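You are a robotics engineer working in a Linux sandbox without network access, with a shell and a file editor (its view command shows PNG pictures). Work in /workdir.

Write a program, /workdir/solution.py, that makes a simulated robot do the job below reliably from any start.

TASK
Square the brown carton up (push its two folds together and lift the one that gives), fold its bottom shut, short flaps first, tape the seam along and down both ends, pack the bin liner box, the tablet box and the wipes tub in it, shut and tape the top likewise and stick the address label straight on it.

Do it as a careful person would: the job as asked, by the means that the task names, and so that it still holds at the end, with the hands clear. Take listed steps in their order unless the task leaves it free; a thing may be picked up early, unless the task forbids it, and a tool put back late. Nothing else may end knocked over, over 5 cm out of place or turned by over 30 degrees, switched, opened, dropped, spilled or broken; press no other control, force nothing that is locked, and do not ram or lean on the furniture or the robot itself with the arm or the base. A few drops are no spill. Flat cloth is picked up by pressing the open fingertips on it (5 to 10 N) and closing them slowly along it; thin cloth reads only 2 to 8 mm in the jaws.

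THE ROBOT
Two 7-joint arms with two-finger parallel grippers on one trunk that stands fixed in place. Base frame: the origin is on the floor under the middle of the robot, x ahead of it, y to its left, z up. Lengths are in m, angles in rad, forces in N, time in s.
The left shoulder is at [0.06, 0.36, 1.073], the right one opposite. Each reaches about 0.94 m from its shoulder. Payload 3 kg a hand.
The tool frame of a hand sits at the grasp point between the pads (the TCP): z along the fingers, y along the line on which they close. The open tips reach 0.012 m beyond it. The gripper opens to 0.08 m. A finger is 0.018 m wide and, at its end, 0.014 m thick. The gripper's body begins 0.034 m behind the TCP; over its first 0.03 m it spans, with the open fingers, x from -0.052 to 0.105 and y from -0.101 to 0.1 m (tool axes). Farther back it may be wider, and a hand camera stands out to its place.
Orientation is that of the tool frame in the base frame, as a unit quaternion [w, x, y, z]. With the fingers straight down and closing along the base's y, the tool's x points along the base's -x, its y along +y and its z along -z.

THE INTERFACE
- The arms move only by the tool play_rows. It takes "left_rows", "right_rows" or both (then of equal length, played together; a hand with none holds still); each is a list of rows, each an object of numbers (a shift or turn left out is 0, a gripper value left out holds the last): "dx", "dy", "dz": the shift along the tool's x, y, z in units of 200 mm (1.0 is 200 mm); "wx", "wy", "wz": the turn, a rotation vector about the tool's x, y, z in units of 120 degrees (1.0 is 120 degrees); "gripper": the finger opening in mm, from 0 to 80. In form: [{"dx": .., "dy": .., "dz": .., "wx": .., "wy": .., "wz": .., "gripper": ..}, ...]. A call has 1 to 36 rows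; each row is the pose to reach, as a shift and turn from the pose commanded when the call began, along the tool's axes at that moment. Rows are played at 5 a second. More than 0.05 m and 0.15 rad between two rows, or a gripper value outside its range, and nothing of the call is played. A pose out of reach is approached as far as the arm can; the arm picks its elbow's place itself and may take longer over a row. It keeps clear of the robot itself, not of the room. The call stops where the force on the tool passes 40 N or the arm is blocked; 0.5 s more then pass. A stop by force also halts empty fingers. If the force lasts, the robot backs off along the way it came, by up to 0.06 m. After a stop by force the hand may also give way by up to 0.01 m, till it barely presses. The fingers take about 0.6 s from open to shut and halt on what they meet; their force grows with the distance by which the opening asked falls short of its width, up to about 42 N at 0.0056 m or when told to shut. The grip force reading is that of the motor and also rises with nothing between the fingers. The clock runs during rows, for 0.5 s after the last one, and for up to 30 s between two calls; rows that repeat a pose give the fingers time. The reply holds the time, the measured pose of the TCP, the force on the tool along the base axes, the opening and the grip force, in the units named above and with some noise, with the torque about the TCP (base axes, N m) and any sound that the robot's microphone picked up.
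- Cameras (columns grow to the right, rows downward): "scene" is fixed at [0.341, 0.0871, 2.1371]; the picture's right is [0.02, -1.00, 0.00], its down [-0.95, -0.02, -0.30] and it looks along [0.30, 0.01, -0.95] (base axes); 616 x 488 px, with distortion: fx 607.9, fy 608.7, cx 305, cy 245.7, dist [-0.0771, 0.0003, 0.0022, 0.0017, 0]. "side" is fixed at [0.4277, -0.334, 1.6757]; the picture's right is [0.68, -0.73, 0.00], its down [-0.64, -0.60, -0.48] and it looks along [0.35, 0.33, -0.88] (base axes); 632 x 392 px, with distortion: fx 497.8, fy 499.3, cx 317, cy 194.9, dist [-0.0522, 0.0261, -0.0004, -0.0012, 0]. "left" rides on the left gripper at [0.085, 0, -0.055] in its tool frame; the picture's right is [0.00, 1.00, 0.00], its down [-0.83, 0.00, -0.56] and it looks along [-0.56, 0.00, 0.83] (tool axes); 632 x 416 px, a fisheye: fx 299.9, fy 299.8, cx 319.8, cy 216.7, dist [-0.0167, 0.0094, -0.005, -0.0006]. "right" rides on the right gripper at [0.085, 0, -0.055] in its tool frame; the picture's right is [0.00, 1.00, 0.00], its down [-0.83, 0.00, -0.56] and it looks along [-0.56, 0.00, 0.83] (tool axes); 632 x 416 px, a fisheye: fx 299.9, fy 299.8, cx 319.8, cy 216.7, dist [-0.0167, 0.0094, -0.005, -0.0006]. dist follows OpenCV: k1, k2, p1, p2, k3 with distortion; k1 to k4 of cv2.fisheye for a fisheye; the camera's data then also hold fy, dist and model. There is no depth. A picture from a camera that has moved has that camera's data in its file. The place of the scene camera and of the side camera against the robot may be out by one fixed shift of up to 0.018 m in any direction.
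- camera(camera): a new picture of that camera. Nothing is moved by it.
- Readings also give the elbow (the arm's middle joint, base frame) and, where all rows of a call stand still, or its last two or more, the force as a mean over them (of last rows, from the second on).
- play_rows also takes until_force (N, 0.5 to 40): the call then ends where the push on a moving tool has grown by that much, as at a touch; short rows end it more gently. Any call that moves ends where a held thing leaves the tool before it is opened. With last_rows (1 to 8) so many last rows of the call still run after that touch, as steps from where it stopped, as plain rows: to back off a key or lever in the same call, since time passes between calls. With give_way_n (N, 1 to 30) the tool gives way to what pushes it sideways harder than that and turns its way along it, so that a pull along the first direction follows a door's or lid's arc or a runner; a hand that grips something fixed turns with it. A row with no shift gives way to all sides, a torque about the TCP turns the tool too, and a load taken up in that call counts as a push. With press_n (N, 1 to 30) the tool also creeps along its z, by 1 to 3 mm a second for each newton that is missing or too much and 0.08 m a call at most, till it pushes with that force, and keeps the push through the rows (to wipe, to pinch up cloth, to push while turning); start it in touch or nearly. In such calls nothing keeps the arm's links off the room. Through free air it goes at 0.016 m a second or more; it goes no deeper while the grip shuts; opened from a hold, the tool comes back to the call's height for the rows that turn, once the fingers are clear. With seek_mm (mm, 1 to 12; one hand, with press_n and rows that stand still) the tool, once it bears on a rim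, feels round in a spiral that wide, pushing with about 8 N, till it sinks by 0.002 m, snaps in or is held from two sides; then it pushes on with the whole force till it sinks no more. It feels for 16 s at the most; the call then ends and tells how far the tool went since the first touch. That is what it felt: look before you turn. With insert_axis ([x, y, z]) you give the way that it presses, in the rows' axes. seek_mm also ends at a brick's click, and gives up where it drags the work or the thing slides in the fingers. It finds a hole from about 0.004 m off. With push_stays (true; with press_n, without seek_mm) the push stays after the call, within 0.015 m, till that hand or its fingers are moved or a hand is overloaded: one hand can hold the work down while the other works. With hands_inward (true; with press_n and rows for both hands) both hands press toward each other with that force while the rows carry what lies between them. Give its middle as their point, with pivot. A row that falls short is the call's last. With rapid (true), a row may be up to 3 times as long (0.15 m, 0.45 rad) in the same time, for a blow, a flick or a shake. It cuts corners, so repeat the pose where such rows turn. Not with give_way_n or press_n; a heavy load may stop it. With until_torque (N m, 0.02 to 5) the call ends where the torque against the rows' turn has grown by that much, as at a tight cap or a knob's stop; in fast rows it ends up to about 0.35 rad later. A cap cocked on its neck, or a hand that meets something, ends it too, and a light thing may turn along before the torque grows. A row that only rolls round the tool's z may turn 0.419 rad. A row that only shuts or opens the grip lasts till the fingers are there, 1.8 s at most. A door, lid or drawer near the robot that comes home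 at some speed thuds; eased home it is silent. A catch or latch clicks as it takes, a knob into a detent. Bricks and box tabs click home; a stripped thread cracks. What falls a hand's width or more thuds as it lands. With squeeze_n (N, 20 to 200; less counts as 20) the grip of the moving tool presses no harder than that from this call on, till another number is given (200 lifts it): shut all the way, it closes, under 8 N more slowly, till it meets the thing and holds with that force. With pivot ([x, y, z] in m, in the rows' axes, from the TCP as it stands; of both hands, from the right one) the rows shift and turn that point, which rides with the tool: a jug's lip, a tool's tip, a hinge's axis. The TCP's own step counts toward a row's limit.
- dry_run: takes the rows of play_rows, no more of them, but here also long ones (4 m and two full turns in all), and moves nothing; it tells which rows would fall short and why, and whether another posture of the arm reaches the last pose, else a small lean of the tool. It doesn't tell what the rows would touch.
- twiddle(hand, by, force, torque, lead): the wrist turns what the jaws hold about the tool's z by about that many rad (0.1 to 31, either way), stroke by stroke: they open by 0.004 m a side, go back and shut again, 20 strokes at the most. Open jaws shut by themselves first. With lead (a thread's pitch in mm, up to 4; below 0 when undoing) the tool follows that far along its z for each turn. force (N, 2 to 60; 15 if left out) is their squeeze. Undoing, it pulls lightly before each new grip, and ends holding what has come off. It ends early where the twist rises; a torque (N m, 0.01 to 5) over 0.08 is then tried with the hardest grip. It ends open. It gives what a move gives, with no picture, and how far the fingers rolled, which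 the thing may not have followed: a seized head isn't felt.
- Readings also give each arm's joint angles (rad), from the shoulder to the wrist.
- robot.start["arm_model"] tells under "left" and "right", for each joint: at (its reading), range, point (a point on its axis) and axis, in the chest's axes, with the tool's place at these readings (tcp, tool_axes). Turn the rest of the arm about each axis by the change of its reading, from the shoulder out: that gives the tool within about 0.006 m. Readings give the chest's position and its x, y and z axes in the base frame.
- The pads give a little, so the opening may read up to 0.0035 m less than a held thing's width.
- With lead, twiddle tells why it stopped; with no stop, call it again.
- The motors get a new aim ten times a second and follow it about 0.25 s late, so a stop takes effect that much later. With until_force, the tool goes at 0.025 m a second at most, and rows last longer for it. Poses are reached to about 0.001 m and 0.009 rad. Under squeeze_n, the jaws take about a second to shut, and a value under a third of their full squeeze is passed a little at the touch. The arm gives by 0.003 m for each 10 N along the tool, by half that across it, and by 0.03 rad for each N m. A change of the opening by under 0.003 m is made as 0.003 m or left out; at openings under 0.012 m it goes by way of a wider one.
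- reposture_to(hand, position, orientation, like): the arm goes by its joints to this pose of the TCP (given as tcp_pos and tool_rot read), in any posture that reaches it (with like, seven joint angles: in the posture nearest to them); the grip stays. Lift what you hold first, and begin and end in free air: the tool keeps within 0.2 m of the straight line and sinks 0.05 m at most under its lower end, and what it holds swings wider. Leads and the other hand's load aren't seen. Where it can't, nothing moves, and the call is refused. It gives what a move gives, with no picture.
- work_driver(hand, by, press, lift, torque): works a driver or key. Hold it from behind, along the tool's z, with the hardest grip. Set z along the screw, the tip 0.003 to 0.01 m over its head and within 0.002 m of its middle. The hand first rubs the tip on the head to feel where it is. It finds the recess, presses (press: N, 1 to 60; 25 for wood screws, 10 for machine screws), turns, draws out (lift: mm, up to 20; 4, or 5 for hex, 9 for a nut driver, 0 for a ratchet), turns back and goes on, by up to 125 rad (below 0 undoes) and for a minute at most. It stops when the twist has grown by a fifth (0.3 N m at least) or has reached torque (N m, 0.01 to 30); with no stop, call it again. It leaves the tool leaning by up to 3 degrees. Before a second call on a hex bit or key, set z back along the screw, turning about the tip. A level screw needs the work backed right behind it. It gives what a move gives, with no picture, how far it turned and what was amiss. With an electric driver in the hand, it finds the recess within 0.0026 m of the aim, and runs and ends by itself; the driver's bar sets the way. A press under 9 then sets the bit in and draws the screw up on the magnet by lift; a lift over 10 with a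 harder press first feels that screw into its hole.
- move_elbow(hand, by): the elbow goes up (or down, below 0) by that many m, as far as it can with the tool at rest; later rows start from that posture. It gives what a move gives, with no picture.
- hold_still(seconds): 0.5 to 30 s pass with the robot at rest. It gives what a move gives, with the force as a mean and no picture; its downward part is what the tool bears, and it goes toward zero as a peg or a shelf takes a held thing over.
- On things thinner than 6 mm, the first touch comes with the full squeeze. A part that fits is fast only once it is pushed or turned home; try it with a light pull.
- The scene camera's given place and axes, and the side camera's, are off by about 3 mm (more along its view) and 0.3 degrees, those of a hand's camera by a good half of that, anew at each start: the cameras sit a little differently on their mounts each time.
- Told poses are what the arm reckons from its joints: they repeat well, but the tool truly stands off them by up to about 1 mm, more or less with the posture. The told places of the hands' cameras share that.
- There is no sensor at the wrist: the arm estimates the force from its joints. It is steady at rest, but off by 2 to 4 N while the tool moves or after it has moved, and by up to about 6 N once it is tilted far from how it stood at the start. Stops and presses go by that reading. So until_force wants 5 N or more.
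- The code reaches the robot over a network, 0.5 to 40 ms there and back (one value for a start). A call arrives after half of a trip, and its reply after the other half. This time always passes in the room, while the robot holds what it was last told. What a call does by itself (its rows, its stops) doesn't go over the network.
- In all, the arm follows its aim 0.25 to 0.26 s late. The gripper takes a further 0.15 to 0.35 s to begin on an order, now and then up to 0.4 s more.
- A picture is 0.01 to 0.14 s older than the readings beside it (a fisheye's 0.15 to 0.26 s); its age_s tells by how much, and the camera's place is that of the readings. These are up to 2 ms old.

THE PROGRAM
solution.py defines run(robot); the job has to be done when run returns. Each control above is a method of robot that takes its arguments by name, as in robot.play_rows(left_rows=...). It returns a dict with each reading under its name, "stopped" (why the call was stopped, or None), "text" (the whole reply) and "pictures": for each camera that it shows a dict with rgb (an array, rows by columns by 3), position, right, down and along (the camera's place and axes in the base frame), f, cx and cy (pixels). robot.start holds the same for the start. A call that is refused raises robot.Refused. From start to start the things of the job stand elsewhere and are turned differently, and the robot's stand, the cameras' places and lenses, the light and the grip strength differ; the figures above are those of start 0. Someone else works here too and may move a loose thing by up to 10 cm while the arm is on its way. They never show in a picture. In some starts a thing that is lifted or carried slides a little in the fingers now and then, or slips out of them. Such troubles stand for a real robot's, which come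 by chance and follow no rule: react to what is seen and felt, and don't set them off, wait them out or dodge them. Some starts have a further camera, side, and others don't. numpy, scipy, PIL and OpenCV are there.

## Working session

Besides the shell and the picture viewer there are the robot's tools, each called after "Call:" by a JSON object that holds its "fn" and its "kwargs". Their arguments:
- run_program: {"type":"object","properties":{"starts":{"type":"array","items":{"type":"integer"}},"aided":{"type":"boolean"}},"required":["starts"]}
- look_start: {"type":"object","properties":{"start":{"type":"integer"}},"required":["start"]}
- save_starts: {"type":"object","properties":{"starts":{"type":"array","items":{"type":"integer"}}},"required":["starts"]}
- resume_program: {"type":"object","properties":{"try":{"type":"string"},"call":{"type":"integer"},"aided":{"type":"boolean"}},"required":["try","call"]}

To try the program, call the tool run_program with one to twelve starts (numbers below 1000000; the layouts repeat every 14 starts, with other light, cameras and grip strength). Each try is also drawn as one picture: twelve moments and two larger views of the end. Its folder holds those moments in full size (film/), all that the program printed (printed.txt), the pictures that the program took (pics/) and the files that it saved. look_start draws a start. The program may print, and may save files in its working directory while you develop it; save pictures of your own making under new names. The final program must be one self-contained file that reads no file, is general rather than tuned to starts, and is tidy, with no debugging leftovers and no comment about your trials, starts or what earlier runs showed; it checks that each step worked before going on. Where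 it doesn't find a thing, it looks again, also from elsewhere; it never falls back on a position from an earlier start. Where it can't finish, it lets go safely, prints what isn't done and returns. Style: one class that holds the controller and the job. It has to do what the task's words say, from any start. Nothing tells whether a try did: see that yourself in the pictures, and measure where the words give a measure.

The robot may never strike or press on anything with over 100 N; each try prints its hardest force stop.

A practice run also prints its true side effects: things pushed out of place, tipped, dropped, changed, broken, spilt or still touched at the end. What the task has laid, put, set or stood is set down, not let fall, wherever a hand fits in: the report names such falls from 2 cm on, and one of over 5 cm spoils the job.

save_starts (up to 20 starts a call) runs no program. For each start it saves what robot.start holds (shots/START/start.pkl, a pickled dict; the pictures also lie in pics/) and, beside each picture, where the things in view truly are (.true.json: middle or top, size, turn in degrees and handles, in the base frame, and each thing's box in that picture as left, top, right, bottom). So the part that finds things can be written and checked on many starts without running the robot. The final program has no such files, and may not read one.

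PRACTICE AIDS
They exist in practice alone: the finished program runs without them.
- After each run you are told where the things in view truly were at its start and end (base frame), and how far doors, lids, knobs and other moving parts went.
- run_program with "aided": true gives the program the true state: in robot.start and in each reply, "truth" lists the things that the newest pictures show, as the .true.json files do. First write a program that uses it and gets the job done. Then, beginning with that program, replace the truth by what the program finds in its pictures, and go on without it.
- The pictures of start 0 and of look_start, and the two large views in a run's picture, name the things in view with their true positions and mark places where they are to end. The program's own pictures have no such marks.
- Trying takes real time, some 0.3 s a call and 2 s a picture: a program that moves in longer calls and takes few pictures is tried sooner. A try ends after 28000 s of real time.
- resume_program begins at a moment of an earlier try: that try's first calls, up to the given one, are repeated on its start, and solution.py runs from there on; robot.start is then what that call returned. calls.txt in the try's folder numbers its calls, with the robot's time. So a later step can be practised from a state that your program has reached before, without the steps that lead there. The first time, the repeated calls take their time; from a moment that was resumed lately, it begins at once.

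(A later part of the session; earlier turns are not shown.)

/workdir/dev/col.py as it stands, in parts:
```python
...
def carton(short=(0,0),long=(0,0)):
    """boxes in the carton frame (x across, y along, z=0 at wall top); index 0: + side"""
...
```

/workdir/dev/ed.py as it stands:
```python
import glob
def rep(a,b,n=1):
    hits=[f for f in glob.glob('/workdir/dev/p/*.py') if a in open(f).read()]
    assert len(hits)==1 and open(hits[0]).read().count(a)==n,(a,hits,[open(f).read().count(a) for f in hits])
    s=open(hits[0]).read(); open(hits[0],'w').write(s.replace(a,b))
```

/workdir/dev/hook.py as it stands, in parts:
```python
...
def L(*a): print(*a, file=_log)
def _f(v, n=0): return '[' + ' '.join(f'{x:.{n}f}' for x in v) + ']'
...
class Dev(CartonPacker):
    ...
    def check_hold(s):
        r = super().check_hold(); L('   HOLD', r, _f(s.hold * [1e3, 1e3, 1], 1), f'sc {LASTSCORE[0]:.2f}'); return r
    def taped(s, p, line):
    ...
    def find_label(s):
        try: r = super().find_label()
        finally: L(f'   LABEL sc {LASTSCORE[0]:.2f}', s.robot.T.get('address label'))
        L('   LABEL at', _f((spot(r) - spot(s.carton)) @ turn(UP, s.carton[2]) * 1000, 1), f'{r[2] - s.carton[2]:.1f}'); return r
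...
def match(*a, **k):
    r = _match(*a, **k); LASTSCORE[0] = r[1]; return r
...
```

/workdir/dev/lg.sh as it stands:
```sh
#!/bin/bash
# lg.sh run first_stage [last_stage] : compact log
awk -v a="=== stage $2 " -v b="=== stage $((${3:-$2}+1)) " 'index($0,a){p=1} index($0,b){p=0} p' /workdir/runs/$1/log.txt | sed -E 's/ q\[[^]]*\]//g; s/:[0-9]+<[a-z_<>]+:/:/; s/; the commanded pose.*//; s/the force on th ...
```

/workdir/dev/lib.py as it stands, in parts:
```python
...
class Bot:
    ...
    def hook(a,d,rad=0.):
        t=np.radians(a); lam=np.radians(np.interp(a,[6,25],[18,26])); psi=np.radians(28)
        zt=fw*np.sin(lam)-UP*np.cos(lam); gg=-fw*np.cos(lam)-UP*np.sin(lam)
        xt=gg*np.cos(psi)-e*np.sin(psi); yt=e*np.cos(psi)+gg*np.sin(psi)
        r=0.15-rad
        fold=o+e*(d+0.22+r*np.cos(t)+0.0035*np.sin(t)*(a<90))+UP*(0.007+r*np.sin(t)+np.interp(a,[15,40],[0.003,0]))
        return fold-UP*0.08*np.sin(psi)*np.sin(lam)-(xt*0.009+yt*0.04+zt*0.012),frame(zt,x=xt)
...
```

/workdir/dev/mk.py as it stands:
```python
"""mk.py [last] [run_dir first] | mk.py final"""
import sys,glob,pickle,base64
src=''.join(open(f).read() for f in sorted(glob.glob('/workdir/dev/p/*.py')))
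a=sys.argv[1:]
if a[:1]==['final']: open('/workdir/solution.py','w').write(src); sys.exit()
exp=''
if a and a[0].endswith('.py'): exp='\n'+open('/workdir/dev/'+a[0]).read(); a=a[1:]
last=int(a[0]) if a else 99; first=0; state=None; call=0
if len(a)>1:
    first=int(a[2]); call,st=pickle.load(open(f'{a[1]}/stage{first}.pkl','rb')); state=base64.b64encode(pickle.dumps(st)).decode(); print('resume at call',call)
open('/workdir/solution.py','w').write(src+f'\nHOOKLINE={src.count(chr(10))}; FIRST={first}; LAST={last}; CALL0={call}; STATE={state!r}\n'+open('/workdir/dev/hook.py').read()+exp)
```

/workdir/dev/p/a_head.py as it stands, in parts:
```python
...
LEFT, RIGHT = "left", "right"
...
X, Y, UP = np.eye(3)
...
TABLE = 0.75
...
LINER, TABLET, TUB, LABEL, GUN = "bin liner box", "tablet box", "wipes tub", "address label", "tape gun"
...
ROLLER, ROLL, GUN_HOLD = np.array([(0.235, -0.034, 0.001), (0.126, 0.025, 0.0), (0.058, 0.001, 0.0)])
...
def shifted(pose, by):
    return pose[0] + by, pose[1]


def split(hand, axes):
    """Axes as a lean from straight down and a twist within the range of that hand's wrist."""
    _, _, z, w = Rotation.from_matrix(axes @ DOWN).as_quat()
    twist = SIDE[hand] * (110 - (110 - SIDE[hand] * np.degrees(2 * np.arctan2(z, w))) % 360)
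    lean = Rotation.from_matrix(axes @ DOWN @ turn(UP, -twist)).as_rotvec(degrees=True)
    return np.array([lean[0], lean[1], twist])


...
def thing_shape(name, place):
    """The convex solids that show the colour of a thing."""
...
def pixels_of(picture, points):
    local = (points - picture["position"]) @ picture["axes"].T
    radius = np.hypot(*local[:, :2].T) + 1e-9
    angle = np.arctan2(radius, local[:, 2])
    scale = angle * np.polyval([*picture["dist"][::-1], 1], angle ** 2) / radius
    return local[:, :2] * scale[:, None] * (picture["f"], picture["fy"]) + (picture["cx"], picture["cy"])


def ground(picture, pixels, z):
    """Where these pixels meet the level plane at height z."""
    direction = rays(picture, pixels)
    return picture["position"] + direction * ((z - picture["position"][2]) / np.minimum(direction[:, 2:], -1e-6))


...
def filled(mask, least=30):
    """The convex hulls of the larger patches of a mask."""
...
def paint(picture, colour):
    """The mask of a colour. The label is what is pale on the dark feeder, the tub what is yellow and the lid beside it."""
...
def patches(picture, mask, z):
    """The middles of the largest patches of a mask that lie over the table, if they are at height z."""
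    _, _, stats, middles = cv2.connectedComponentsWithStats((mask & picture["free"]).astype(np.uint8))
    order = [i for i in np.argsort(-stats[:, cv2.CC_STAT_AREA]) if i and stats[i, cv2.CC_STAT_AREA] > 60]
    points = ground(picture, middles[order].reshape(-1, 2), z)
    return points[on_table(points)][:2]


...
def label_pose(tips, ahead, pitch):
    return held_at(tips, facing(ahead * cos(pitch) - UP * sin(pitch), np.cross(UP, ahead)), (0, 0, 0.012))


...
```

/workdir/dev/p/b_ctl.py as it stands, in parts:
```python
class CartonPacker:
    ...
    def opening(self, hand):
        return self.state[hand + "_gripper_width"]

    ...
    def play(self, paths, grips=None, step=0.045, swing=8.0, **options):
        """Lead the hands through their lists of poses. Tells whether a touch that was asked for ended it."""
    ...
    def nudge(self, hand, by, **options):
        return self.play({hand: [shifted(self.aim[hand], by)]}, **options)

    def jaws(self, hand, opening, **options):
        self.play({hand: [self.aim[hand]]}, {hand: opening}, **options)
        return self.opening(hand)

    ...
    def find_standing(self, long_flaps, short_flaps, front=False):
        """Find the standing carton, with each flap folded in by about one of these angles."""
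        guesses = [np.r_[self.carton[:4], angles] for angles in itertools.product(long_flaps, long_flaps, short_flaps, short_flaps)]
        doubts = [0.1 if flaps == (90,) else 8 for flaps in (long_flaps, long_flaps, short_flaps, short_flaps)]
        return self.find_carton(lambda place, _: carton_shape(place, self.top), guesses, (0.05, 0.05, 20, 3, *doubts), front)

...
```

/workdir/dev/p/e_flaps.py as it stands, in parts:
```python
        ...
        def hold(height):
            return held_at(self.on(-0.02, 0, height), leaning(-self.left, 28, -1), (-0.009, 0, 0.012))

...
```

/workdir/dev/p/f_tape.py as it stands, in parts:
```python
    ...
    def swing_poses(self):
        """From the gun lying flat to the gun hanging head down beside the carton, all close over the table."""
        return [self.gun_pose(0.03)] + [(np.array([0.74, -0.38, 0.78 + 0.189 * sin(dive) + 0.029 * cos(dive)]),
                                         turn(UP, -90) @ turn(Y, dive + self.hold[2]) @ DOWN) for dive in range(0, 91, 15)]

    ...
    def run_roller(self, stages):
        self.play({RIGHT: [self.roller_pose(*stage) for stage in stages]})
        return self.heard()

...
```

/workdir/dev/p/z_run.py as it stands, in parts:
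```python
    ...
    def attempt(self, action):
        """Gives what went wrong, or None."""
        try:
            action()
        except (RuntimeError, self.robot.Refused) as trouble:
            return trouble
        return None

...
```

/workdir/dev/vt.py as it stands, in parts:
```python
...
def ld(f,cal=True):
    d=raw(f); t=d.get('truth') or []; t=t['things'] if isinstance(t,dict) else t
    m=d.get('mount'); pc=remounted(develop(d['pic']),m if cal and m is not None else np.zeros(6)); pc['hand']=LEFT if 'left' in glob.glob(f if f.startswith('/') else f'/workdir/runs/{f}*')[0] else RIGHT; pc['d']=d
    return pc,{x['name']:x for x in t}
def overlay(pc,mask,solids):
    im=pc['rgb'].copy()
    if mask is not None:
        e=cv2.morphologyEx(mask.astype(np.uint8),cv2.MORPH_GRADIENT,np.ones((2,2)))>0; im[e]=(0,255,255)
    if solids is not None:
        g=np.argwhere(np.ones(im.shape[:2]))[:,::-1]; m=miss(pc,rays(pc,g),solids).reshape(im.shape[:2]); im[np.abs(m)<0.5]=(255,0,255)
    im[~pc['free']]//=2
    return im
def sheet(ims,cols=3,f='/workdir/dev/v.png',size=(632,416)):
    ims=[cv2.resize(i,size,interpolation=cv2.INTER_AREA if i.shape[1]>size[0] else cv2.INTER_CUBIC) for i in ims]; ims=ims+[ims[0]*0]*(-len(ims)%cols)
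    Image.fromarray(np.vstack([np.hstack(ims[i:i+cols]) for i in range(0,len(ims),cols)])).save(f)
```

View /workdir/dev/v.png

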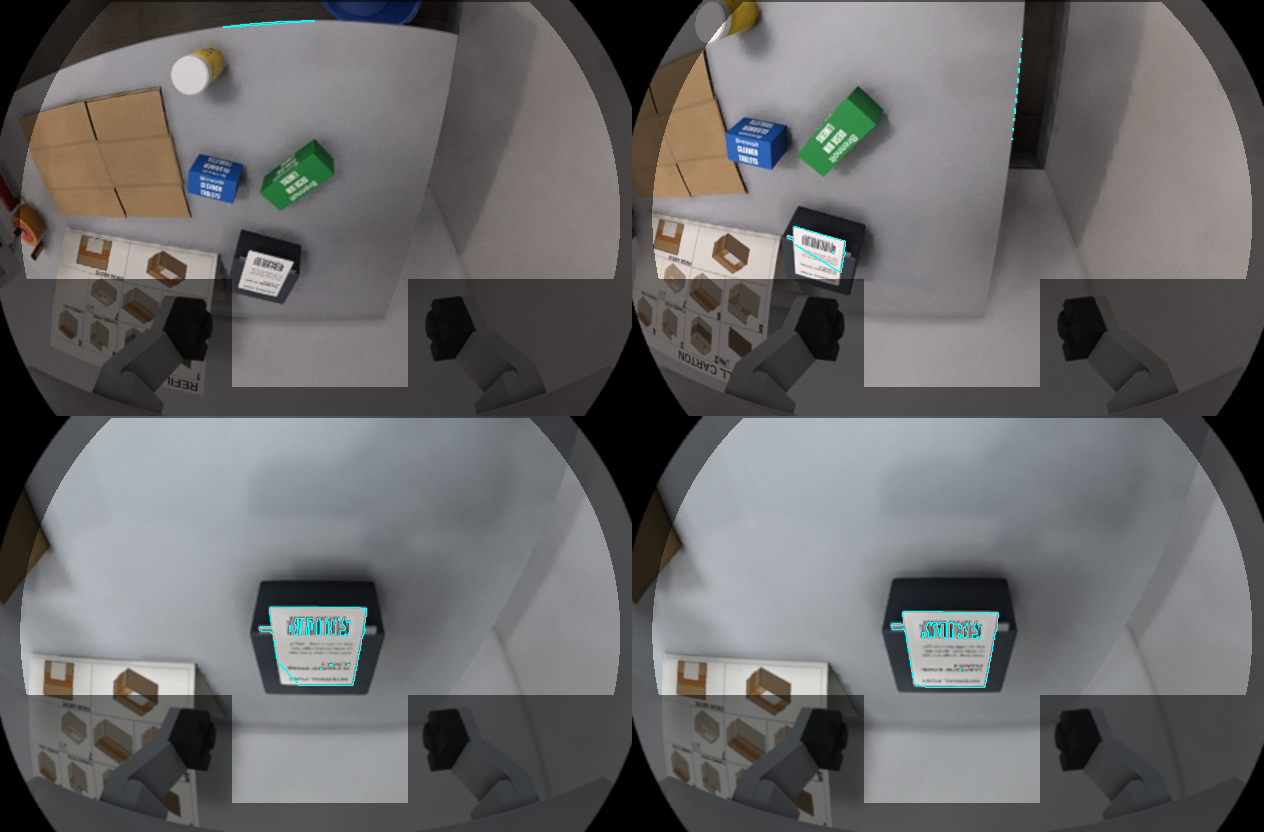

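```bash
cd /workdir/dev
cat > t.py <<'E'
from ed import rep
rep('''        if cv2.contourArea(contour) > least:
            cv2.fillConvexPoly(result, cv2.convexHull(contour), 1)''','''        hull = cv2.convexHull(contour)
        if cv2.contourArea(hull) > least:
            cv2.fillConvexPoly(result, hull, 1)''')
rep("((0.6, 0.32, 1.1), (0.7, 0.42, 1.05), (0.66, 0.18, 1.07), (0.54, 0.3, 1.0))","((0.6, 0.32, 1.1), (0.78, 0.3, 1.03), (0.7, 0.42, 1.05), (0.66, 0.18, 1.07), (0.54, 0.3, 1.0))")
rep('''        """See how the gun has shifted in the jaws. Tells whether it can be worked with."""''',
'''        """See how the hanging gun has drooped in the jaws. If it seems to have slid too, feel for the table with it."""''')
rep('''        hold, score = match([picture], [paint(picture, "red")], lambda''','''        hold, score = match([picture], [filled(paint(picture, "red"), 2000)], lambda''')
rep('''        if score > 0.8:
            self.hold = np.r_[hold[0] - np.clip(hold[0] - GUN_HOLD[0], -0.003, 0.003), hold[1:3]]
        return score > 0.8
''','''        if score < 0.75:
            raise RuntimeError("the tape gun has twisted in the jaws")
        self.hold = np.r_[GUN_HOLD[0], hold[1:3]]
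        if abs(hold[0] - GUN_HOLD[0]) > 0.004:
            hanging = self.swing_poses()[-1]
            self.play({RIGHT: [hanging, shifted(hanging, -UP * 0.045)]}, step=0.005, until_force=7)
            self.hold[0] = ROLLER[0] + 0.012 + TABLE - self.aim[RIGHT][0][2]
            self.nudge(RIGHT, UP * 0.03)
''')
rep('''        if not self.check_hold():
            raise RuntimeError("the tape gun has slipped")
''','''        self.check_hold()
''')
rep('''(-0.119, 0.014, 3), (-0.111, 0.018, 1),
                  (-0.105, 0.016), (-0.105, 0.011), (-0.105, 0.011)]''','''(-0.12, 0.016, 3), (-0.111, 0.021, 1),
                  (-0.105, 0.018), (-0.105, 0.011), (-0.105, 0.011)]''')
rep('''        sounds += self.run_roller(corner + [(0.12, up, 84) for up in np.linspace(-0.007, -tail, 10)])
        cut = self.run_roller([(0.12, -tail, lean) for lean in (77, 70, 63, 56, 50, 46, 46, 42, 42, 42)])
''','''        sounds += self.run_roller(corner + [(0.12, up, 84) for up in np.linspace(-0.007, -0.025, 5)])
        end = np.clip(10 * (self.opening(RIGHT) - 0.0221), 0, 0.012) - tail
        cut = self.run_roller([(0.12, up, 84) for up in np.linspace(-0.028, end, 5)]
                              + [(0.12, end, lean) for lean in (77, 70, 63, 56, 50, 46, 46, 42, 42, 42)])
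''')
rep("label_pose(tips + UP * 0.012, ahead, 40)]","label_pose(tips + UP * 0.011, ahead, 40)]")
rep("- ahead * 0.045\n","- ahead * 0.044\n")
rep('''        self.find_standing((90,), (90,))
        ahead, end = -self.near''','''        if self.attempt(self.find_label) is None:
            return
        ahead, end = -self.near''')
E
python3 t.py; python3 - <<'E'
import re
s=open('/workdir/dev/hook.py').read()
s=s.replace("        r = super().check_hold(); L('   HOLD', r, _f(s.hold * [1e3, 1e3, 1], 1), f'sc {LASTSCORE[0]:.2f}'); return r","        try: super().check_hold()\n        finally: L('   HOLD', _f(s.hold * [1e3, 1e3, 1], 1), f'sc {LASTSCORE[0]:.2f}')")
open('/workdir/dev/hook.py','w').write(s)
E
cat > t.py <<'E'
from vt import *
for lg in sorted(glob.glob('/workdir/runs/0[5-6]*/log.txt')):
    run=lg.split('/')[3]; ls=open(lg).read().split('\n'); o=''
    ns=[int(l.split()[0]) for l in ls if ' pic left survey' in l][:3]+[int(l.split()[0]) for l in ls if ' pic left take_label' in l][:1]
    for n in ns:
        try: p,T=ld(f'{run}/c{n:03d}')
        except Exception: continue
        t=T.get('address label'); mask=paint(p,'label')
        g=[np.r_[q[:2],yaw] for q in patches(p,mask,.825) for yaw in (0,45,-45,90)]
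        pl,sc=match([p],[mask],lambda pl,_:thing_shape(LABEL,pl),g,np.array([.03,.03,30]))
        o+=f' | {sc:.2f}'+('' if pl is None or not t else f' e{np.linalg.norm(pl[:2]-t["centre"][:2])*1000:.0f}')
    if o: print(run,o)
E
python3 t.py
```

```text
050_start33  | 1.00 e3
050_start35  | 1.00 e2
050_start36  | 0.78 e3
053_start42  | 0.97 e2
053_start43  | 0.70 e1
053_start44  | 0.96 e1
053_start45  | 0.66 e6
054_start42  | 0.98 e3
056_start43  | 0.68 e0
056_start44  | 0.93 e1 | 0.52 e109 | 0.00 | 0.99 e1
056_start45  | 0.64 e5 | 0.58 e6 | 0.80 e5
056_start46  | 0.94 e2
063_start44  | 0.99 e1
064_start0  | 0.77 e2 | 0.90 e1
064_start10  | 0.65 e2 | 0.94 e3
064_start11  | 0.81 e2 | 0.02 e368 | 0.08 e436 | 0.92 e1
064_start9  | 0.35 e27 | 0.55 e3 | 0.46 e1
```

```bash
cd /workdir/dev; cat > t.py <<'E'
from vt import *
ims=[]
for run,k in (('064_start9',0),('064_start9',1),('064_start10',0),('056_start45',0),('056_start43',0),('064_start0',0)):
    ns=[int(l.split()[0]) for l in open(f'/workdir/runs/{run}/log.txt') if ' pic left survey' in l]
    p,T=ld(f'{run}/c{ns[k]:03d}'); c=pixels_of(p,np.array([T['address label']['centre']]))[0].astype(int)
    im=overlay(p,paint(p,'label'),None); ims.append(im[c[1]-60:c[1]+60,c[0]-70:c[0]+70])
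sheet(ims,6,size=(280,240))
E
rm -f v.png; python3 t.py
```

```text
(no output)
```

View /workdir/dev/v.png

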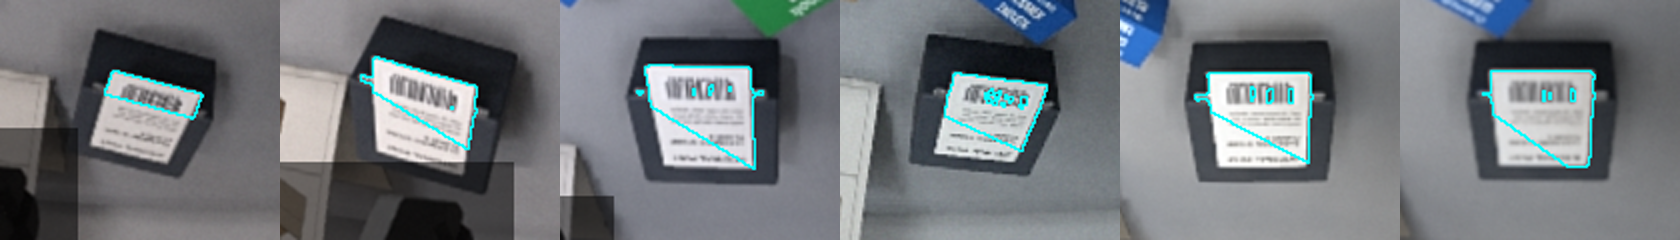

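```bash
cd /workdir/dev; python3 - <<'E'
from ed import rep
rep('(value < 0.45) & (saturation < 0.55))','(value < 0.62) & (saturation < 0.55))')
E
cat > t_lab.py <<'E'
from vt import *
o=''
for lg in sorted(glob.glob('/workdir/runs/0[4-9]*/log.txt')):
    run=lg.split('/')[3]; ls=open(lg).read().split('\n'); r=''
    ns=[int(l.split()[0]) for l in ls if ' pic left survey' in l][:2]+[int(l.split()[0]) for l in ls if ' pic left take_label' in l][:1]
    for n in ns:
        try: p,T=ld(f'{run}/c{n:03d}')
        except Exception: continue
        t=T.get('address label'); mask=paint(p,'label')
        g=[np.r_[q[:2],yaw] for q in patches(p,mask,.825) for yaw in (0,45,-45,90)]
        pl,sc=match([p],[mask],lambda pl,_:thing_shape(LABEL,pl),g,np.array([.03,.03,30]))
        r+=f' {sc:.2f}'+('' if pl is None or not t else f'/{np.linalg.norm(pl[:2]-t["centre"][:2])*1000:.0f}')
    if r: o+=f' [{run[9:]}]'+r
print(o)
E
python3 t_lab.py
```

```text
 [28] 0.99/1 [30] 1.00/3 [31] 1.00/3 0.99/4 [33] 1.00/3 [35] 1.00/2 1.00/2 [41] 0.99/3 0.20/68 [28] 1.00/0 [30] 0.55/351 [31] 1.00/4 0.98/4 [33] 1.00/3 [28] 0.98/1 [30] 0.99/4 [31] 1.00/3 0.99/4 [33] 1.00/4 [33] 1.00/3 [34] 0.99/1 0.94/2 [36] 0.97/3 0.97/3 [33] 1.00/3 [35] 1.00/2 [36] 0.95/3 [42] 1.00/2 [43] 0.99/1 [44] 0.99/1 [45] 1.00/4 [42] 0.98/3 [43] 0.99/2 [44] 0.34/284 0.30/92 0.99/1 [45] 1.00/4 0.98/5 [46] 1.00/3 [44] 0.99/1 [0] 1.00/1 0.98/1 [10] 1.00/1 0.98/3 [11] 0.99/1 0.52/331 0.98/1 [9] 1.00/1 0.98/2
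```

```bash
cd /workdir/dev; cat > t.py <<'E'
from vt import *
ims=[]
for run,k in (('047_start30',0),('056_start44',0)):
    ns=[int(l.split()[0]) for l in open(f'/workdir/runs/{run}/log.txt') if ' pic left survey' in l]
    p,T=ld(f'{run}/c{ns[k]:03d}')
    im=overlay(p,paint(p,'label'),None); v=p['hsv'][...,2]; im[(v<.62)&p['free']&(np.indices(v.shape).sum(0)%3==0)]=(255,0,0); ims.append(im)
sheet(ims,2,size=(560,368))
E
rm -f v.png; python3 t.py
```

```text
(no output)
```

View /workdir/dev/v.png

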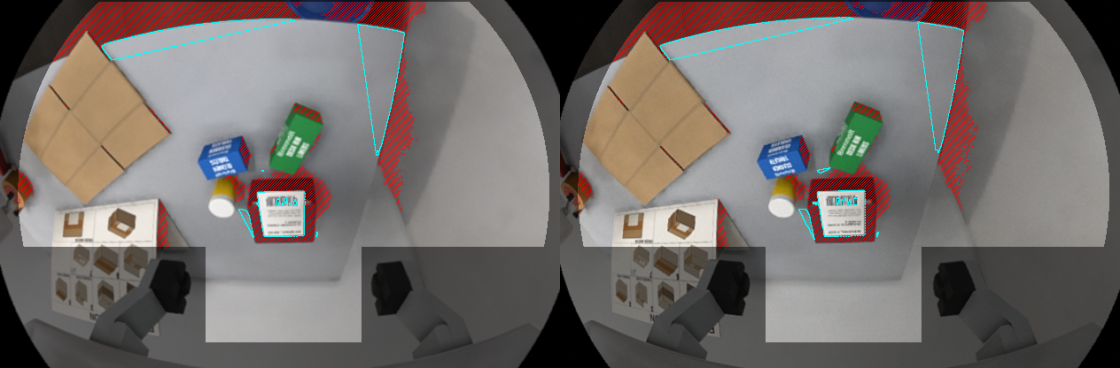

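```bash
cd /workdir/dev; python3 - <<'E'
from ed import rep
rep('''        hull = cv2.convexHull(contour)
        if cv2.contourArea(hull) > least:
            cv2.fillConvexPoly(result, hull, 1)''','''        if cv2.contourArea(contour) > least:
            cv2.fillConvexPoly(result, cv2.convexHull(contour), 1)''')
rep("over = on_table(ground(picture, np.column_stack([columns, rows]), TABLE))","over = on_table(ground(picture, np.column_stack([columns, rows]), TABLE), 0.05)")
rep('''def on_table(points):
    return (points[..., 0] > 0.52) & (points[..., 0] < 1.25) & (points[..., 1] > -0.75) & (points[..., 1] < 0.56)''',
'''def on_table(points, margin=0.0):
    return np.all(np.abs(points[:, :2] - (0.91, -0.095)) < np.array([0.39, 0.655]) - margin, axis=1)''')
E
python3 t_lab.py; python3 mk.py
```

```text
 [28] 0.99/1 [30] 1.00/3 [31] 1.00/3 0.99/4 [33] 1.00/3 [35] 1.00/2 1.00/2 [41] 0.99/3 0.20/68 [28] 1.00/0 [30] 1.00/4 [31] 1.00/4 0.98/4 [33] 1.00/3 [28] 0.98/1 [30] 0.99/4 [31] 1.00/3 0.99/4 [33] 1.00/4 [33] 1.00/3 [34] 0.99/1 0.94/2 [36] 0.97/3 0.97/3 [33] 1.00/3 [35] 1.00/2 [36] 0.95/3 [42] 1.00/2 [43] 0.99/1 [44] 0.99/1 [45] 1.00/4 [42] 0.98/3 [43] 0.99/2 [44] 0.99/2 0.00 0.99/1 [45] 1.00/4 0.98/5 [46] 1.00/3 [44] 0.99/1 [0] 1.00/1 0.98/1 [10] 1.00/1 0.98/3 [11] 0.99/1 0.02/368 0.98/1 [9] 1.00/1 0.98/2
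```

Call:
{"fn": "run_program", "kwargs": {"starts": [9,12,13,47], "aided": true}}

```text
start 9: the program ran to its end; ended at 934 s after 387 calls; force stops 0; side effects: none; picture: runs/065_start9/film.png
truly, at the start (base frame, m): brown carton middle [0.732, -0.021, 0.752], turned -92.0 degrees; bin liner box middle [0.76, 0.286, 0.772], turned -50.0 degrees; brown carton inside top [0.688, -0.019, 0.828], turned -92.0 degrees; tablet box middle [0.76, 0.159, 0.775], turned 72.0 degrees; wipes tub middle [0.586, 0.172, 0.785], turned -101.0 degrees; address label middle [0.935, 0.221, 0.825], turned -111.0 degrees; brown carton back bottom flap middle [0.637, -0.167, 0.761], turned to 0.0 degrees (shut 90.0, open 0.0); brown carton right bottom flap middle [0.64, -0.202, 0.754], turned to -0.0 degrees (shut 90.0, open 0.0); brown carton front bottom flap middle [0.644, -0.017, 0.752], turned to 0.0 degrees (shut 90.0, open 0.0); brown carton back wall middle [0.726, -0.171, 0.761], turned to 178.0 degrees (shut 90.0, open 0.0); brown carton left bottom flap middle [0.649, 0.017, 0.758], turned to 0.0 degrees (shut 90.0, open 0.0); brown carton right wall middle [0.725, -0.206, 0.754], turned to 2.0 degrees (shut 90.0, open 0.0); brown carton left wall middle [0.734, 0.014, 0.758], turned to 2.0 degrees (shut 90.0, open 0.0); brown carton back top flap middle [0.815, -0.175, 0.761], turned to 0.0 degrees (shut 90.0, open 0.0); brown carton right top flap middle [0.809, -0.21, 0.754], turned to -0.0 degrees (shut 90.0, open 0.0)
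truly, at the end (base frame, m): brown carton middle [0.665, -0.13, 0.802], turned -178.0 degrees; bin liner box middle [0.599, -0.066, 0.78], turned 92.0 degrees; brown carton inside top [0.662, -0.053, 0.758], turned -178.0 degrees; tablet box middle [0.672, -0.08, 0.778], turned -88.0 degrees; wipes tub middle [0.661, -0.012, 0.789], turned 21.0 degrees; address label middle [0.655, -0.016, 0.855], turned -87.0 degrees; brown carton back top flap middle [0.659, -0.014, 0.853], turned to 90.2 degrees (shut 90.0, open 0.0); brown carton front top flap middle [0.664, -0.091, 0.853], turned to 90.2 degrees (shut 90.0, open 0.0); brown carton back wall middle [0.658, 0.024, 0.802], turned to 90.7 degrees (shut 90.0, open 0.0); brown carton left top flap middle [0.735, -0.05, 0.849], turned to 89.9 degrees (shut 90.0, open 0.0); brown carton right top flap middle [0.588, -0.056, 0.849], turned to 89.9 degrees (shut 90.0, open 0.0); brown carton left wall middle [0.773, -0.048, 0.802], turned to 89.3 degrees (shut 90.0, open 0.0); brown carton right wall middle [0.55, -0.057, 0.802], turned to 89.3 degrees (shut 90.0, open 0.0); brown carton back bottom flap middle [0.659, -0.014, 0.752], turned to 90.0 degrees (shut 90.0, open 0.0); brown carton front bottom flap middle [0.664, -0.091, 0.752], turned to 90.0 degrees (shut 90.0, open 0.0); brown carton left bottom flap middle [0.735, -0.05, 0.755], turned to 89.7 degrees (shut 90.0, open 0.0)
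truly, parts that move: brown carton back bottom flap turns from 90 (shut) to 0 (open) degrees: 0 at the start, -74.4 to 90.3 on the way, 90 at the end; brown carton right bottom flap turns from 90 (shut) to 0 (open) degrees: -0 at the start, -0 to 107.6 on the way, 89.7 at the end; brown carton front bottom flap turns from 90 (shut) to 0 (open) degrees: 0 at the start, -74.8 to 90.3 on the way, 90 at the end; brown carton back wall turns from 90 (shut) to 0 (open) degrees: 178 at the start, 45.9 to 178 on the way, 90.7 at the end; brown carton left bottom flap turns from 90 (shut) to 0 (open) degrees: 0 at the start, 0 to 107.5 on the way, 89.7 at the end; brown carton right wall turns from 90 (shut) to 0 (open) degrees: 2 at the start, 2 to 134.1 on the way, 89.3 at the end; brown carton left wall turns from 90 (shut) to 0 (open) degrees: 2 at the start, 2 to 134.1 on the way, 89.3 at the end; brown carton back top flap turns from 90 (shut) to 0 (open) degrees: 0 at the start, -74.3 to 90.3 on the way, 90.2 at the end
The carton is packed, taped and labelled.

start 12: the program ran to its end; ended at 1092 s after 471 calls; force stops 0; side effects: parcel label is still touched; picture: runs/065_start12/film.png
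truly, at the start (base frame, m): bin liner box middle [0.84, 0.412, 0.772], turned -102.0 degrees; brown carton inside top [0.643, 0.052, 0.828], turned -94.0 degrees; tablet box middle [0.767, 0.232, 0.775], turned -97.0 degrees; wipes tub middle [0.628, 0.227, 0.785], turned -112.0 degrees; address label middle [0.917, 0.241, 0.825], turned -97.0 degrees; brown carton back bottom flap middle [0.589, -0.094, 0.761], turned to 0.0 degrees (shut 90.0, open 0.0); brown carton right bottom flap middle [0.59, -0.13, 0.754], turned to -0.0 degrees (shut 90.0, open 0.0); brown carton back wall middle [0.677, -0.1, 0.761], turned to 178.0 degrees (shut 90.0, open 0.0); brown carton right wall middle [0.675, -0.136, 0.754], turned to 2.0 degrees (shut 90.0, open 0.0); brown carton front bottom flap middle [0.599, 0.055, 0.752], turned to 0.0 degrees (shut 90.0, open 0.0); brown carton right top flap middle [0.76, -0.141, 0.754], turned to -0.0 degrees (shut 90.0, open 0.0); brown carton back top flap middle [0.766, -0.106, 0.761], turned to 0.0 degrees (shut 90.0, open 0.0); brown carton left bottom flap middle [0.605, 0.09, 0.758], turned to 0.0 degrees (shut 90.0, open 0.0); brown carton left wall middle [0.69, 0.084, 0.758], turned to 2.0 degrees (shut 90.0, open 0.0); brown carton front top flap middle [0.776, 0.043, 0.752], turned to 0.0 degrees (shut 90.0, open 0.0); brown carton left top flap middle [0.775, 0.078, 0.758], turned to 0.0 degrees (shut 90.0, open 0.0)
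truly, at the end (base frame, m): brown carton middle [0.666, -0.134, 0.802], turned -178.0 degrees; bin liner box middle [0.6, -0.069, 0.78], turned 91.0 degrees; brown carton inside top [0.664, -0.057, 0.758], turned -178.0 degrees; tablet box middle [0.677, -0.086, 0.778], turned -89.0 degrees; wipes tub middle [0.661, -0.014, 0.789], turned 10.0 degrees; address label middle [0.568, 0.29, 1.034], turned 0.0 degrees; brown carton front top flap middle [0.665, -0.096, 0.853], turned to 90.3 degrees (shut 90.0, open 0.0); brown carton right top flap middle [0.589, -0.059, 0.849], turned to 89.9 degrees (shut 90.0, open 0.0); red tape gun middle [0.793, -0.381, 0.779], turned 6.0 degrees; brown carton right wall middle [0.551, -0.06, 0.802], turned to 89.1 degrees (shut 90.0, open 0.0); brown carton left top flap middle [0.736, -0.056, 0.849], turned to 89.9 degrees (shut 90.0, open 0.0); brown carton back top flap middle [0.661, -0.019, 0.853], turned to 90.2 degrees (shut 90.0, open 0.0); brown carton front bottom flap middle [0.665, -0.096, 0.752], turned to 90.0 degrees (shut 90.0, open 0.0); brown carton back wall middle [0.659, 0.02, 0.802], turned to 90.9 degrees (shut 90.0, open 0.0); brown carton right bottom flap middle [0.589, -0.059, 0.755], turned to 89.7 degrees (shut 90.0, open 0.0); brown carton left wall middle [0.775, -0.054, 0.802], turned to 89.1 degrees (shut 90.0, open 0.0)
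truly, parts that move: brown carton back bottom flap turns from 90 (shut) to 0 (open) degrees: 0 at the start, -74.8 to 90.3 on the way, 90 at the end; brown carton right bottom flap turns from 90 (shut) to 0 (open) degrees: -0 at the start, -0 to 107.6 on the way, 89.7 at the end; brown carton back wall turns from 90 (shut) to 0 (open) degrees: 178 at the start, 45.4 to 178 on the way, 90.9 at the end; brown carton right wall turns from 90 (shut) to 0 (open) degrees: 2 at the start, 2 to 134.6 on the way, 89.1 at the end; brown carton front bottom flap turns from 90 (shut) to 0 (open) degrees: 0 at the start, -75.4 to 90.3 on the way, 90 at the end; brown carton right top flap turns from 90 (shut) to 0 (open) degrees: -0 at the start, -0.2 to 106.8 on the way, 89.9 at the end; brown carton back top flap turns from 90 (shut) to 0 (open) degrees: 0 at the start, -74.5 to 90.3 on the way, 90.2 at the end; brown carton left bottom flap turns from 90 (shut) to 0 (open) degrees: 0 at the start, 0 to 107.3 on the way, 89.7 at the end
trouble in sticking the label on : not found: address label
trouble in sticking the label on : not found: address label
trouble in sticking the label on : not found: address label
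trouble in sticking the label on : not found: address label
trouble in sticking the label on : not found: address label
trouble in sticking the label on : not found: address label
Given up because not found: address label. Not done: sticking the label on; pressing the label down straight; putting the tape gun back

start 13: the program ran to its end; ended at 980 s after 410 calls; force stops 0; side effects: none; picture: runs/065_start13/film.png
truly, at the start (base frame, m): brown carton middle [0.711, -0.105, 0.752], turned -83.0 degrees; bin liner box middle [0.743, 0.15, 0.772], turned 139.0 degrees; brown carton inside top [0.667, -0.11, 0.828], turned -83.0 degrees; tablet box middle [0.583, 0.156, 0.775], turned 70.0 degrees; wipes tub middle [0.654, 0.302, 0.785], turned -14.0 degrees; address label middle [0.953, 0.193, 0.825], turned -68.0 degrees; brown carton back bottom flap middle [0.64, -0.264, 0.761], turned to 0.0 degrees (shut 90.0, open 0.0); brown carton right bottom flap middle [0.648, -0.298, 0.754], turned to -0.0 degrees (shut 90.0, open 0.0); brown carton back wall middle [0.728, -0.254, 0.761], turned to 178.0 degrees (shut 90.0, open 0.0); brown carton front bottom flap middle [0.623, -0.115, 0.752], turned to 0.0 degrees (shut 90.0, open 0.0); brown carton right wall middle [0.732, -0.289, 0.754], turned to 2.0 degrees (shut 90.0, open 0.0); brown carton left bottom flap middle [0.623, -0.079, 0.758], turned to 0.0 degrees (shut 90.0, open 0.0); brown carton left wall middle [0.707, -0.07, 0.758], turned to 2.0 degrees (shut 90.0, open 0.0); brown carton back top flap middle [0.817, -0.243, 0.761], turned to 0.0 degrees (shut 90.0, open 0.0)
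truly, at the end (base frame, m): brown carton middle [0.662, -0.134, 0.802], turned -180.0 degrees; bin liner box middle [0.597, -0.069, 0.78], turned -89.0 degrees; brown carton inside top [0.662, -0.057, 0.758], turned -180.0 degrees; tablet box middle [0.673, -0.086, 0.778], turned 91.0 degrees; wipes tub middle [0.662, -0.013, 0.789], turned 102.0 degrees; address label middle [0.655, -0.021, 0.855], turned -89.0 degrees; brown carton front top flap middle [0.662, -0.096, 0.853], turned to 90.2 degrees (shut 90.0, open 0.0); brown carton back top flap middle [0.659, -0.018, 0.853], turned to 90.2 degrees (shut 90.0, open 0.0); brown carton back wall middle [0.659, 0.02, 0.802], turned to 90.8 degrees (shut 90.0, open 0.0); brown carton right top flap middle [0.587, -0.057, 0.849], turned to 89.9 degrees (shut 90.0, open 0.0); brown carton left top flap middle [0.734, -0.057, 0.849], turned to 89.9 degrees (shut 90.0, open 0.0); brown carton right wall middle [0.549, -0.058, 0.802], turned to 89.2 degrees (shut 90.0, open 0.0); brown carton front bottom flap middle [0.662, -0.096, 0.752], turned to 90.0 degrees (shut 90.0, open 0.0); brown carton back bottom flap middle [0.659, -0.018, 0.752], turned to 90.0 degrees (shut 90.0, open 0.0); brown carton left wall middle [0.772, -0.056, 0.802], turned to 89.2 degrees (shut 90.0, open 0.0); brown carton right bottom flap middle [0.587, -0.057, 0.755], turned to 89.7 degrees (shut 90.0, open 0.0)
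truly, parts that move: brown carton back bottom flap turns from 90 (shut) to 0 (open) degrees: 0 at the start, -74.2 to 90.3 on the way, 90 at the end; brown carton right bottom flap turns from 90 (shut) to 0 (open) degrees: -0 at the start, -0 to 107 on the way, 89.7 at the end; brown carton back wall turns from 90 (shut) to 0 (open) degrees: 178 at the start, 46 to 178 on the way, 90.8 at the end; brown carton front bottom flap turns from 90 (shut) to 0 (open) degrees: 0 at the start, -74.9 to 90.3 on the way, 90 at the end; brown carton right wall turns from 90 (shut) to 0 (open) degrees: 2 at the start, 2 to 134 on the way, 89.2 at the end; brown carton left bottom flap turns from 90 (shut) to 0 (open) degrees: 0 at the start, 0 to 106.8 on the way, 89.7 at the end; brown carton left wall turns from 90 (shut) to 0 (open) degrees: 2 at the start, 2 to 134 on the way, 89.2 at the end; brown carton back top flap turns from 90 (shut) to 0 (open) degrees: 0 at the start, -75.1 to 90.3 on the way, 90.2 at the end
trouble in packing the goods : the arm was stopped: stopped in row 4 (left hand): the held thing left the tool; the commanded pose is now the
The carton is packed, taped and labelled.

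start 47: the program ran to its end; ended at 1229 s after 535 calls; force stops 0; side effects: parcel label is still touched; picture: runs/065_start47/film.png
truly, at the start (base frame, m): brown carton middle [0.705, 0.005, 0.752], turned -93.0 degrees; bin liner box middle [0.695, 0.293, 0.772], turned 153.0 degrees; brown carton inside top [0.661, 0.008, 0.828], turned -93.0 degrees; tablet box middle [0.928, 0.144, 0.775], turned 61.0 degrees; wipes tub middle [0.607, 0.204, 0.785], turned -92.0 degrees; address label middle [0.857, 0.331, 0.825], turned -60.0 degrees; brown carton back bottom flap middle [0.608, -0.14, 0.761], turned to 0.0 degrees (shut 90.0, open 0.0); brown carton back wall middle [0.697, -0.145, 0.761], turned to 178.0 degrees (shut 90.0, open 0.0); brown carton back top flap middle [0.786, -0.15, 0.761], turned to 0.0 degrees (shut 90.0, open 0.0); brown carton front bottom flap middle [0.617, 0.01, 0.752], turned to 0.0 degrees (shut 90.0, open 0.0); brown carton left bottom flap middle [0.623, 0.045, 0.758], turned to 0.0 degrees (shut 90.0, open 0.0); brown carton left wall middle [0.707, 0.04, 0.758], turned to 2.0 degrees (shut 90.0, open 0.0); red tape gun middle [0.758, -0.416, 0.779], turned 24.0 degrees; brown carton front top flap middle [0.794, 0.0, 0.752], turned to 0.0 degrees (shut 90.0, open 0.0); brown carton left top flap middle [0.792, 0.035, 0.758], turned to 0.0 degrees (shut 90.0, open 0.0)
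truly, at the end (base frame, m): brown carton middle [0.668, -0.135, 0.802], turned -178.0 degrees; bin liner box middle [0.603, -0.071, 0.78], turned 92.0 degrees; brown carton inside top [0.666, -0.059, 0.758], turned -178.0 degrees; tablet box middle [0.679, -0.086, 0.778], turned -89.0 degrees; wipes tub middle [0.664, -0.018, 0.789], turned 28.0 degrees; address label middle [0.59, 0.29, 1.035], turned -80.0 degrees; brown carton front top flap middle [0.667, -0.097, 0.853], turned to 90.3 degrees (shut 90.0, open 0.0); brown carton right top flap middle [0.592, -0.06, 0.849], turned to 89.9 degrees (shut 90.0, open 0.0); brown carton right wall middle [0.553, -0.062, 0.802], turned to 89.5 degrees (shut 90.0, open 0.0); brown carton left top flap middle [0.739, -0.057, 0.849], turned to 89.9 degrees (shut 90.0, open 0.0); brown carton back top flap middle [0.664, -0.02, 0.853], turned to 90.2 degrees (shut 90.0, open 0.0); red tape gun middle [0.828, -0.382, 0.779], turned 25.0 degrees; brown carton front bottom flap middle [0.667, -0.097, 0.752], turned to 90.0 degrees (shut 90.0, open 0.0); label feeder middle [0.88, 0.344, 0.787], turned -59.0 degrees; brown carton back wall middle [0.663, 0.018, 0.802], turned to 90.5 degrees (shut 90.0, open 0.0)
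truly, parts that move: brown carton back bottom flap turns from 90 (shut) to 0 (open) degrees: 0 at the start, -74.6 to 90.3 on the way, 90 at the end; brown carton back wall turns from 90 (shut) to 0 (open) degrees: 178 at the start, 45.1 to 178 on the way, 90.5 at the end; brown carton back top flap turns from 90 (shut) to 0 (open) degrees: 0 at the start, -74.8 to 90.3 on the way, 90.2 at the end; brown carton front bottom flap turns from 90 (shut) to 0 (open) degrees: 0 at the start, -75.6 to 90.3 on the way, 90 at the end; brown carton left bottom flap turns from 90 (shut) to 0 (open) degrees: 0 at the start, 0 to 107.6 on the way, 89.7 at the end; brown carton left wall turns from 90 (shut) to 0 (open) degrees: 2 at the start, 2 to 134.9 on the way, 89.5 at the end; brown carton front top flap turns from 90 (shut) to 0 (open) degrees: 0 at the start, -75 to 90.3 on the way, 90.3 at the end; brown carton left top flap turns from 90 (shut) to 0 (open) degrees: 0 at the start, 0 to 108.8 on the way, 89.9 at the end
trouble in making room : the arm was stopped: stopped in row 4 (left hand): the held thing left the tool; the commanded pose is now the
trouble in sticking the label on : not found: address label
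trouble in sticking the label on : not found: address label
trouble in sticking the label on : not found: address label
trouble in sticking the label on : not found: address label
trouble in sticking the label on : not found: address label
trouble in sticking the label on : not found: address label
Given up because not found: address label. Not done: sticking the label on; pressing the label down straight; putting the tape gun back
```

```bash
cd /workdir; for r in 065_start12 065_start47 065_start9 065_start13; do echo == $r; dev/lg.sh $r 16 | grep -A9 "SPOT address label True" | grep -v "FIT\|TRUE" | cut -c1-140 | head -9; done; for r in 065_start13 065_start47; do grep -B7 -A1 "held thing" runs/$r/log.txt | sed -E 's/ q\[[^]]*\]//g; s/ T\[[^]]*\]//g' | grep -v " pic \|TROUBLE" | cut -c1-150; done
```

```text
== 065_start12
   SPOT address label True [ 0.916   0.2397 -7.3815] sc 0.96 err [-1.0 -1.3] -0.4 z0.825 tilt 0
352 t874 travel:1267  |l [824 252 832] F[-2.2 -0.6 1.7] w30.2 g0 T[-0.12 0.10 0.15]
353 t876 take_label:1282  |l [863 246 844] F[-1.4 -0.1 0.7] w30.2 g0 T[-0.18 0.03 0.08]
354 t877 jaws:1269  |l [863 246 846] F[-0.6 -0.1 3.8] w0.9 g30 T[-0.21 -0.08 0.15]
355 t881 take_label:1282  |l [863 246 944] F[-1.3 -0.5 0.2] w0.0 g28 T[-0.12 -0.04 0.09]
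356 t885 travel:1261  |l [797 255 960] F[-0.2 -1.3 3.1] w80.0 g0 T[-0.15 0.16 -0.03]
   SPOT address label False [ 0.916   0.2397 -7.3815] sc 0.19 err [136.0 21.7] 87.6 z0.892 tilt 90
358 t888 travel:626  |l [601 320 1101] F[-1.1 0.4 1.5] w80.0 g0 T[-0.17 0.04 0.02]
   SPOT address label False [ 0.916   0.2397 -7.3815] sc 0.00 err [331.0 -40.3] 83.6 z1.034 tilt 91
== 065_start47
   SPOT address label True [ 0.8564  0.3321 30.6139] sc 0.98 err [-0.6 1.1] 0.6 z0.825 tilt 0
416 t1012 travel:1267  |l [777 284 833] F[2.8 -1.3 0.4] w30.4 g0 T[0.09 0.07 0.10]
417 t1014 take_label:1282  |l [810 306 843] F[1.7 -1.5 -0.6] w30.4 g0 T[0.07 -0.02 -0.10]
418 t1016 jaws:1269  |l [810 303 850] F[-4.2 -2.9 10.9] w0.4 g39 T[0.10 -0.16 -0.20]
419 t1019 take_label:1282  |l [810 306 944] F[2.2 -0.8 1.0] w0.0 g37 T[0.00 0.12 -0.02]
420 t1024 travel:1261  |l [752 272 960] F[0.8 -0.1 -0.9] w80.0 g0 T[0.02 0.06 -0.08]
   SPOT address label False [ 0.8564  0.3321 30.6139] sc 0.02 err [82.4 97.1] -26.4 z0.899 tilt 104
422 t1026 travel:626  |l [600 320 1100] F[0.1 0.2 -0.4] w80.0 g0 T[-0.05 -0.08 -0.07]
   SPOT address label False [ 0.8564  0.3321 30.6139] sc 0.00 err [234.4 51.1] 30.6 z1.038 tilt 77
== 065_start9
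   SPOT address label True [  0.9341   0.2209 -20.7676] sc 0.98 err [-0.9 -0.1] 0.2 z0.825 tilt 0
360 t887 travel:1267  |l [847 254 833] F[-0.2 0.3 -1.5] w29.9 g0 T[0.02 -0.08 0.02]
361 t889 take_label:1282  |l [884 239 844] F[0.2 -0.7 -4.4] w29.9 g0 T[-0.20 -0.18 0.09]
362 t890 jaws:1269  |l [886 239 850] F[1.1 -1.9 4.7] w0.2 g34 T[-0.07 -0.58 0.12]
363 t894 take_label:1282  |l [884 239 944] F[-0.2 1.7 -3.7] w0.2 g35 T[-0.07 -0.32 -0.01]
364 t897 travel:1283  |l [625 -19 950] F[-0.4 0.4 -0.8] w0.2 g35 T[0.02 -0.18 0.07]
365 t901 stick_label:1358  |l [611 -19 895] F[0.8 -0.8 -1.0] w0.2 g34 T[-0.12 -0.28 0.02]
366 t903 stick_label:1358  |r [698 -34 870] F[-3.1 -2.4 13.5] w0.0 g27 T[-0.03 0.29 0.13]
367 t904 jaws:1287  |l [611 -19 895] F[-0.4 -0.3 -2.4] w14.3 g0 T[-0.20 -0.27 0.04]
== 065_start13
   SPOT address label True [ 0.9518  0.1943 21.5423] sc 0.97 err [-1.2 1.3] -0.5 z0.825 tilt 0
383 t933 travel:1267  |l [865 160 833] F[0.0 1.2 0.8] w29.8 g0 T[0.13 0.03 -0.36]
384 t935 take_label:1282  |l [902 175 843] F[-1.2 1.7 -0.2] w29.8 g0 T[-0.02 0.16 -0.49]
385 t936 jaws:1269  |l [904 176 849] F[4.3 3.4 6.5] w0.2 g41 T[0.10 -0.18 -0.36]
386 t940 take_label:1282  |l [902 175 944] F[-0.8 2.7 -0.7] w0.2 g41 T[0.09 -0.01 -0.51]
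387 t943 travel:1283  |l [625 -19 951] F[-0.2 1.8 -1.0] w0.2 g42 T[-0.04 0.21 -0.29]
388 t947 stick_label:1358  |l [612 -20 895] F[-0.6 1.5 0.0] w0.2 g41 T[-0.30 0.03 -0.05]
389 t949 stick_label:1358  |r [699 -38 870] F[-3.2 -2.8 9.1] w0.0 g30 T[-0.08 0.15 -0.01]
390 t950 jaws:1287  |l [612 -20 894] F[0.2 0.9 0.1] w14.2 g0 T[-0.27 0.19 -0.01]
228 t554 pick:716<pack:770  |l [692 442 833] F[-0.2 -0.9 -0.6] w68.9 g0
229 t556 pick:717<pack:770  |l [691 442 788] F[0.4 -0.5 -1.2] w68.9 g0
230 t558 jaws:532<pick:718  |l [692 442 788] F[0.1 -0.5 -1.1] w44.2 g24
231 t559 pick:720<pack:770  |l [692 442 818] F[0.4 -1.0 -2.5] w44.2 g24
232 t560 pick:721<pack:770  |l [692 442 917] F[-1.0 -1.9 -3.2] w44.2 g24
233 t562 travel:553<pack:775  |l [690 425 988] F[-0.9 1.0 -2.2] w32.4 g0
     >> heard: thud
     >> stopped in row 4 (left hand): the held thing left the tool; the commanded pose is now the measured one
234 t564 travel:553<set_down:741  |l [692 442 828] F[-0.2 -1.0 -0.6] w0.0 g32
14 t26 travel:553<pick:706  |l [605 204 886] F[-1.3 0.4 -0.3] w80.0 g0
   SPOT wipes tub True [0.6056 0.2056 0.    ] sc 1.00 err [-1.4 1.6] -88.0 z0.785 tilt 0
16 t28 pick:716<move_aside:748  |l [606 206 861] F[-0.5 -0.8 -0.5] w72.0 g0
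17 t30 pick:717<move_aside:748  |l [606 206 816] F[0.6 -0.8 1.6] w72.0 g0
18 t32 jaws:532<pick:718  |l [605 206 816] F[0.8 -1.3 0.6] w47.2 g24
19 t33 pick:720<move_aside:748  |l [606 206 846] F[-0.7 -0.3 0.6] w41.2 g0
     >> stopped in row 4 (left hand): the held thing left the tool; the commanded pose is now the measured one
20 t35 travel:553<set_down:741  |l [605 206 856] F[-0.5 0.2 -0.4] w0.0 g4
```

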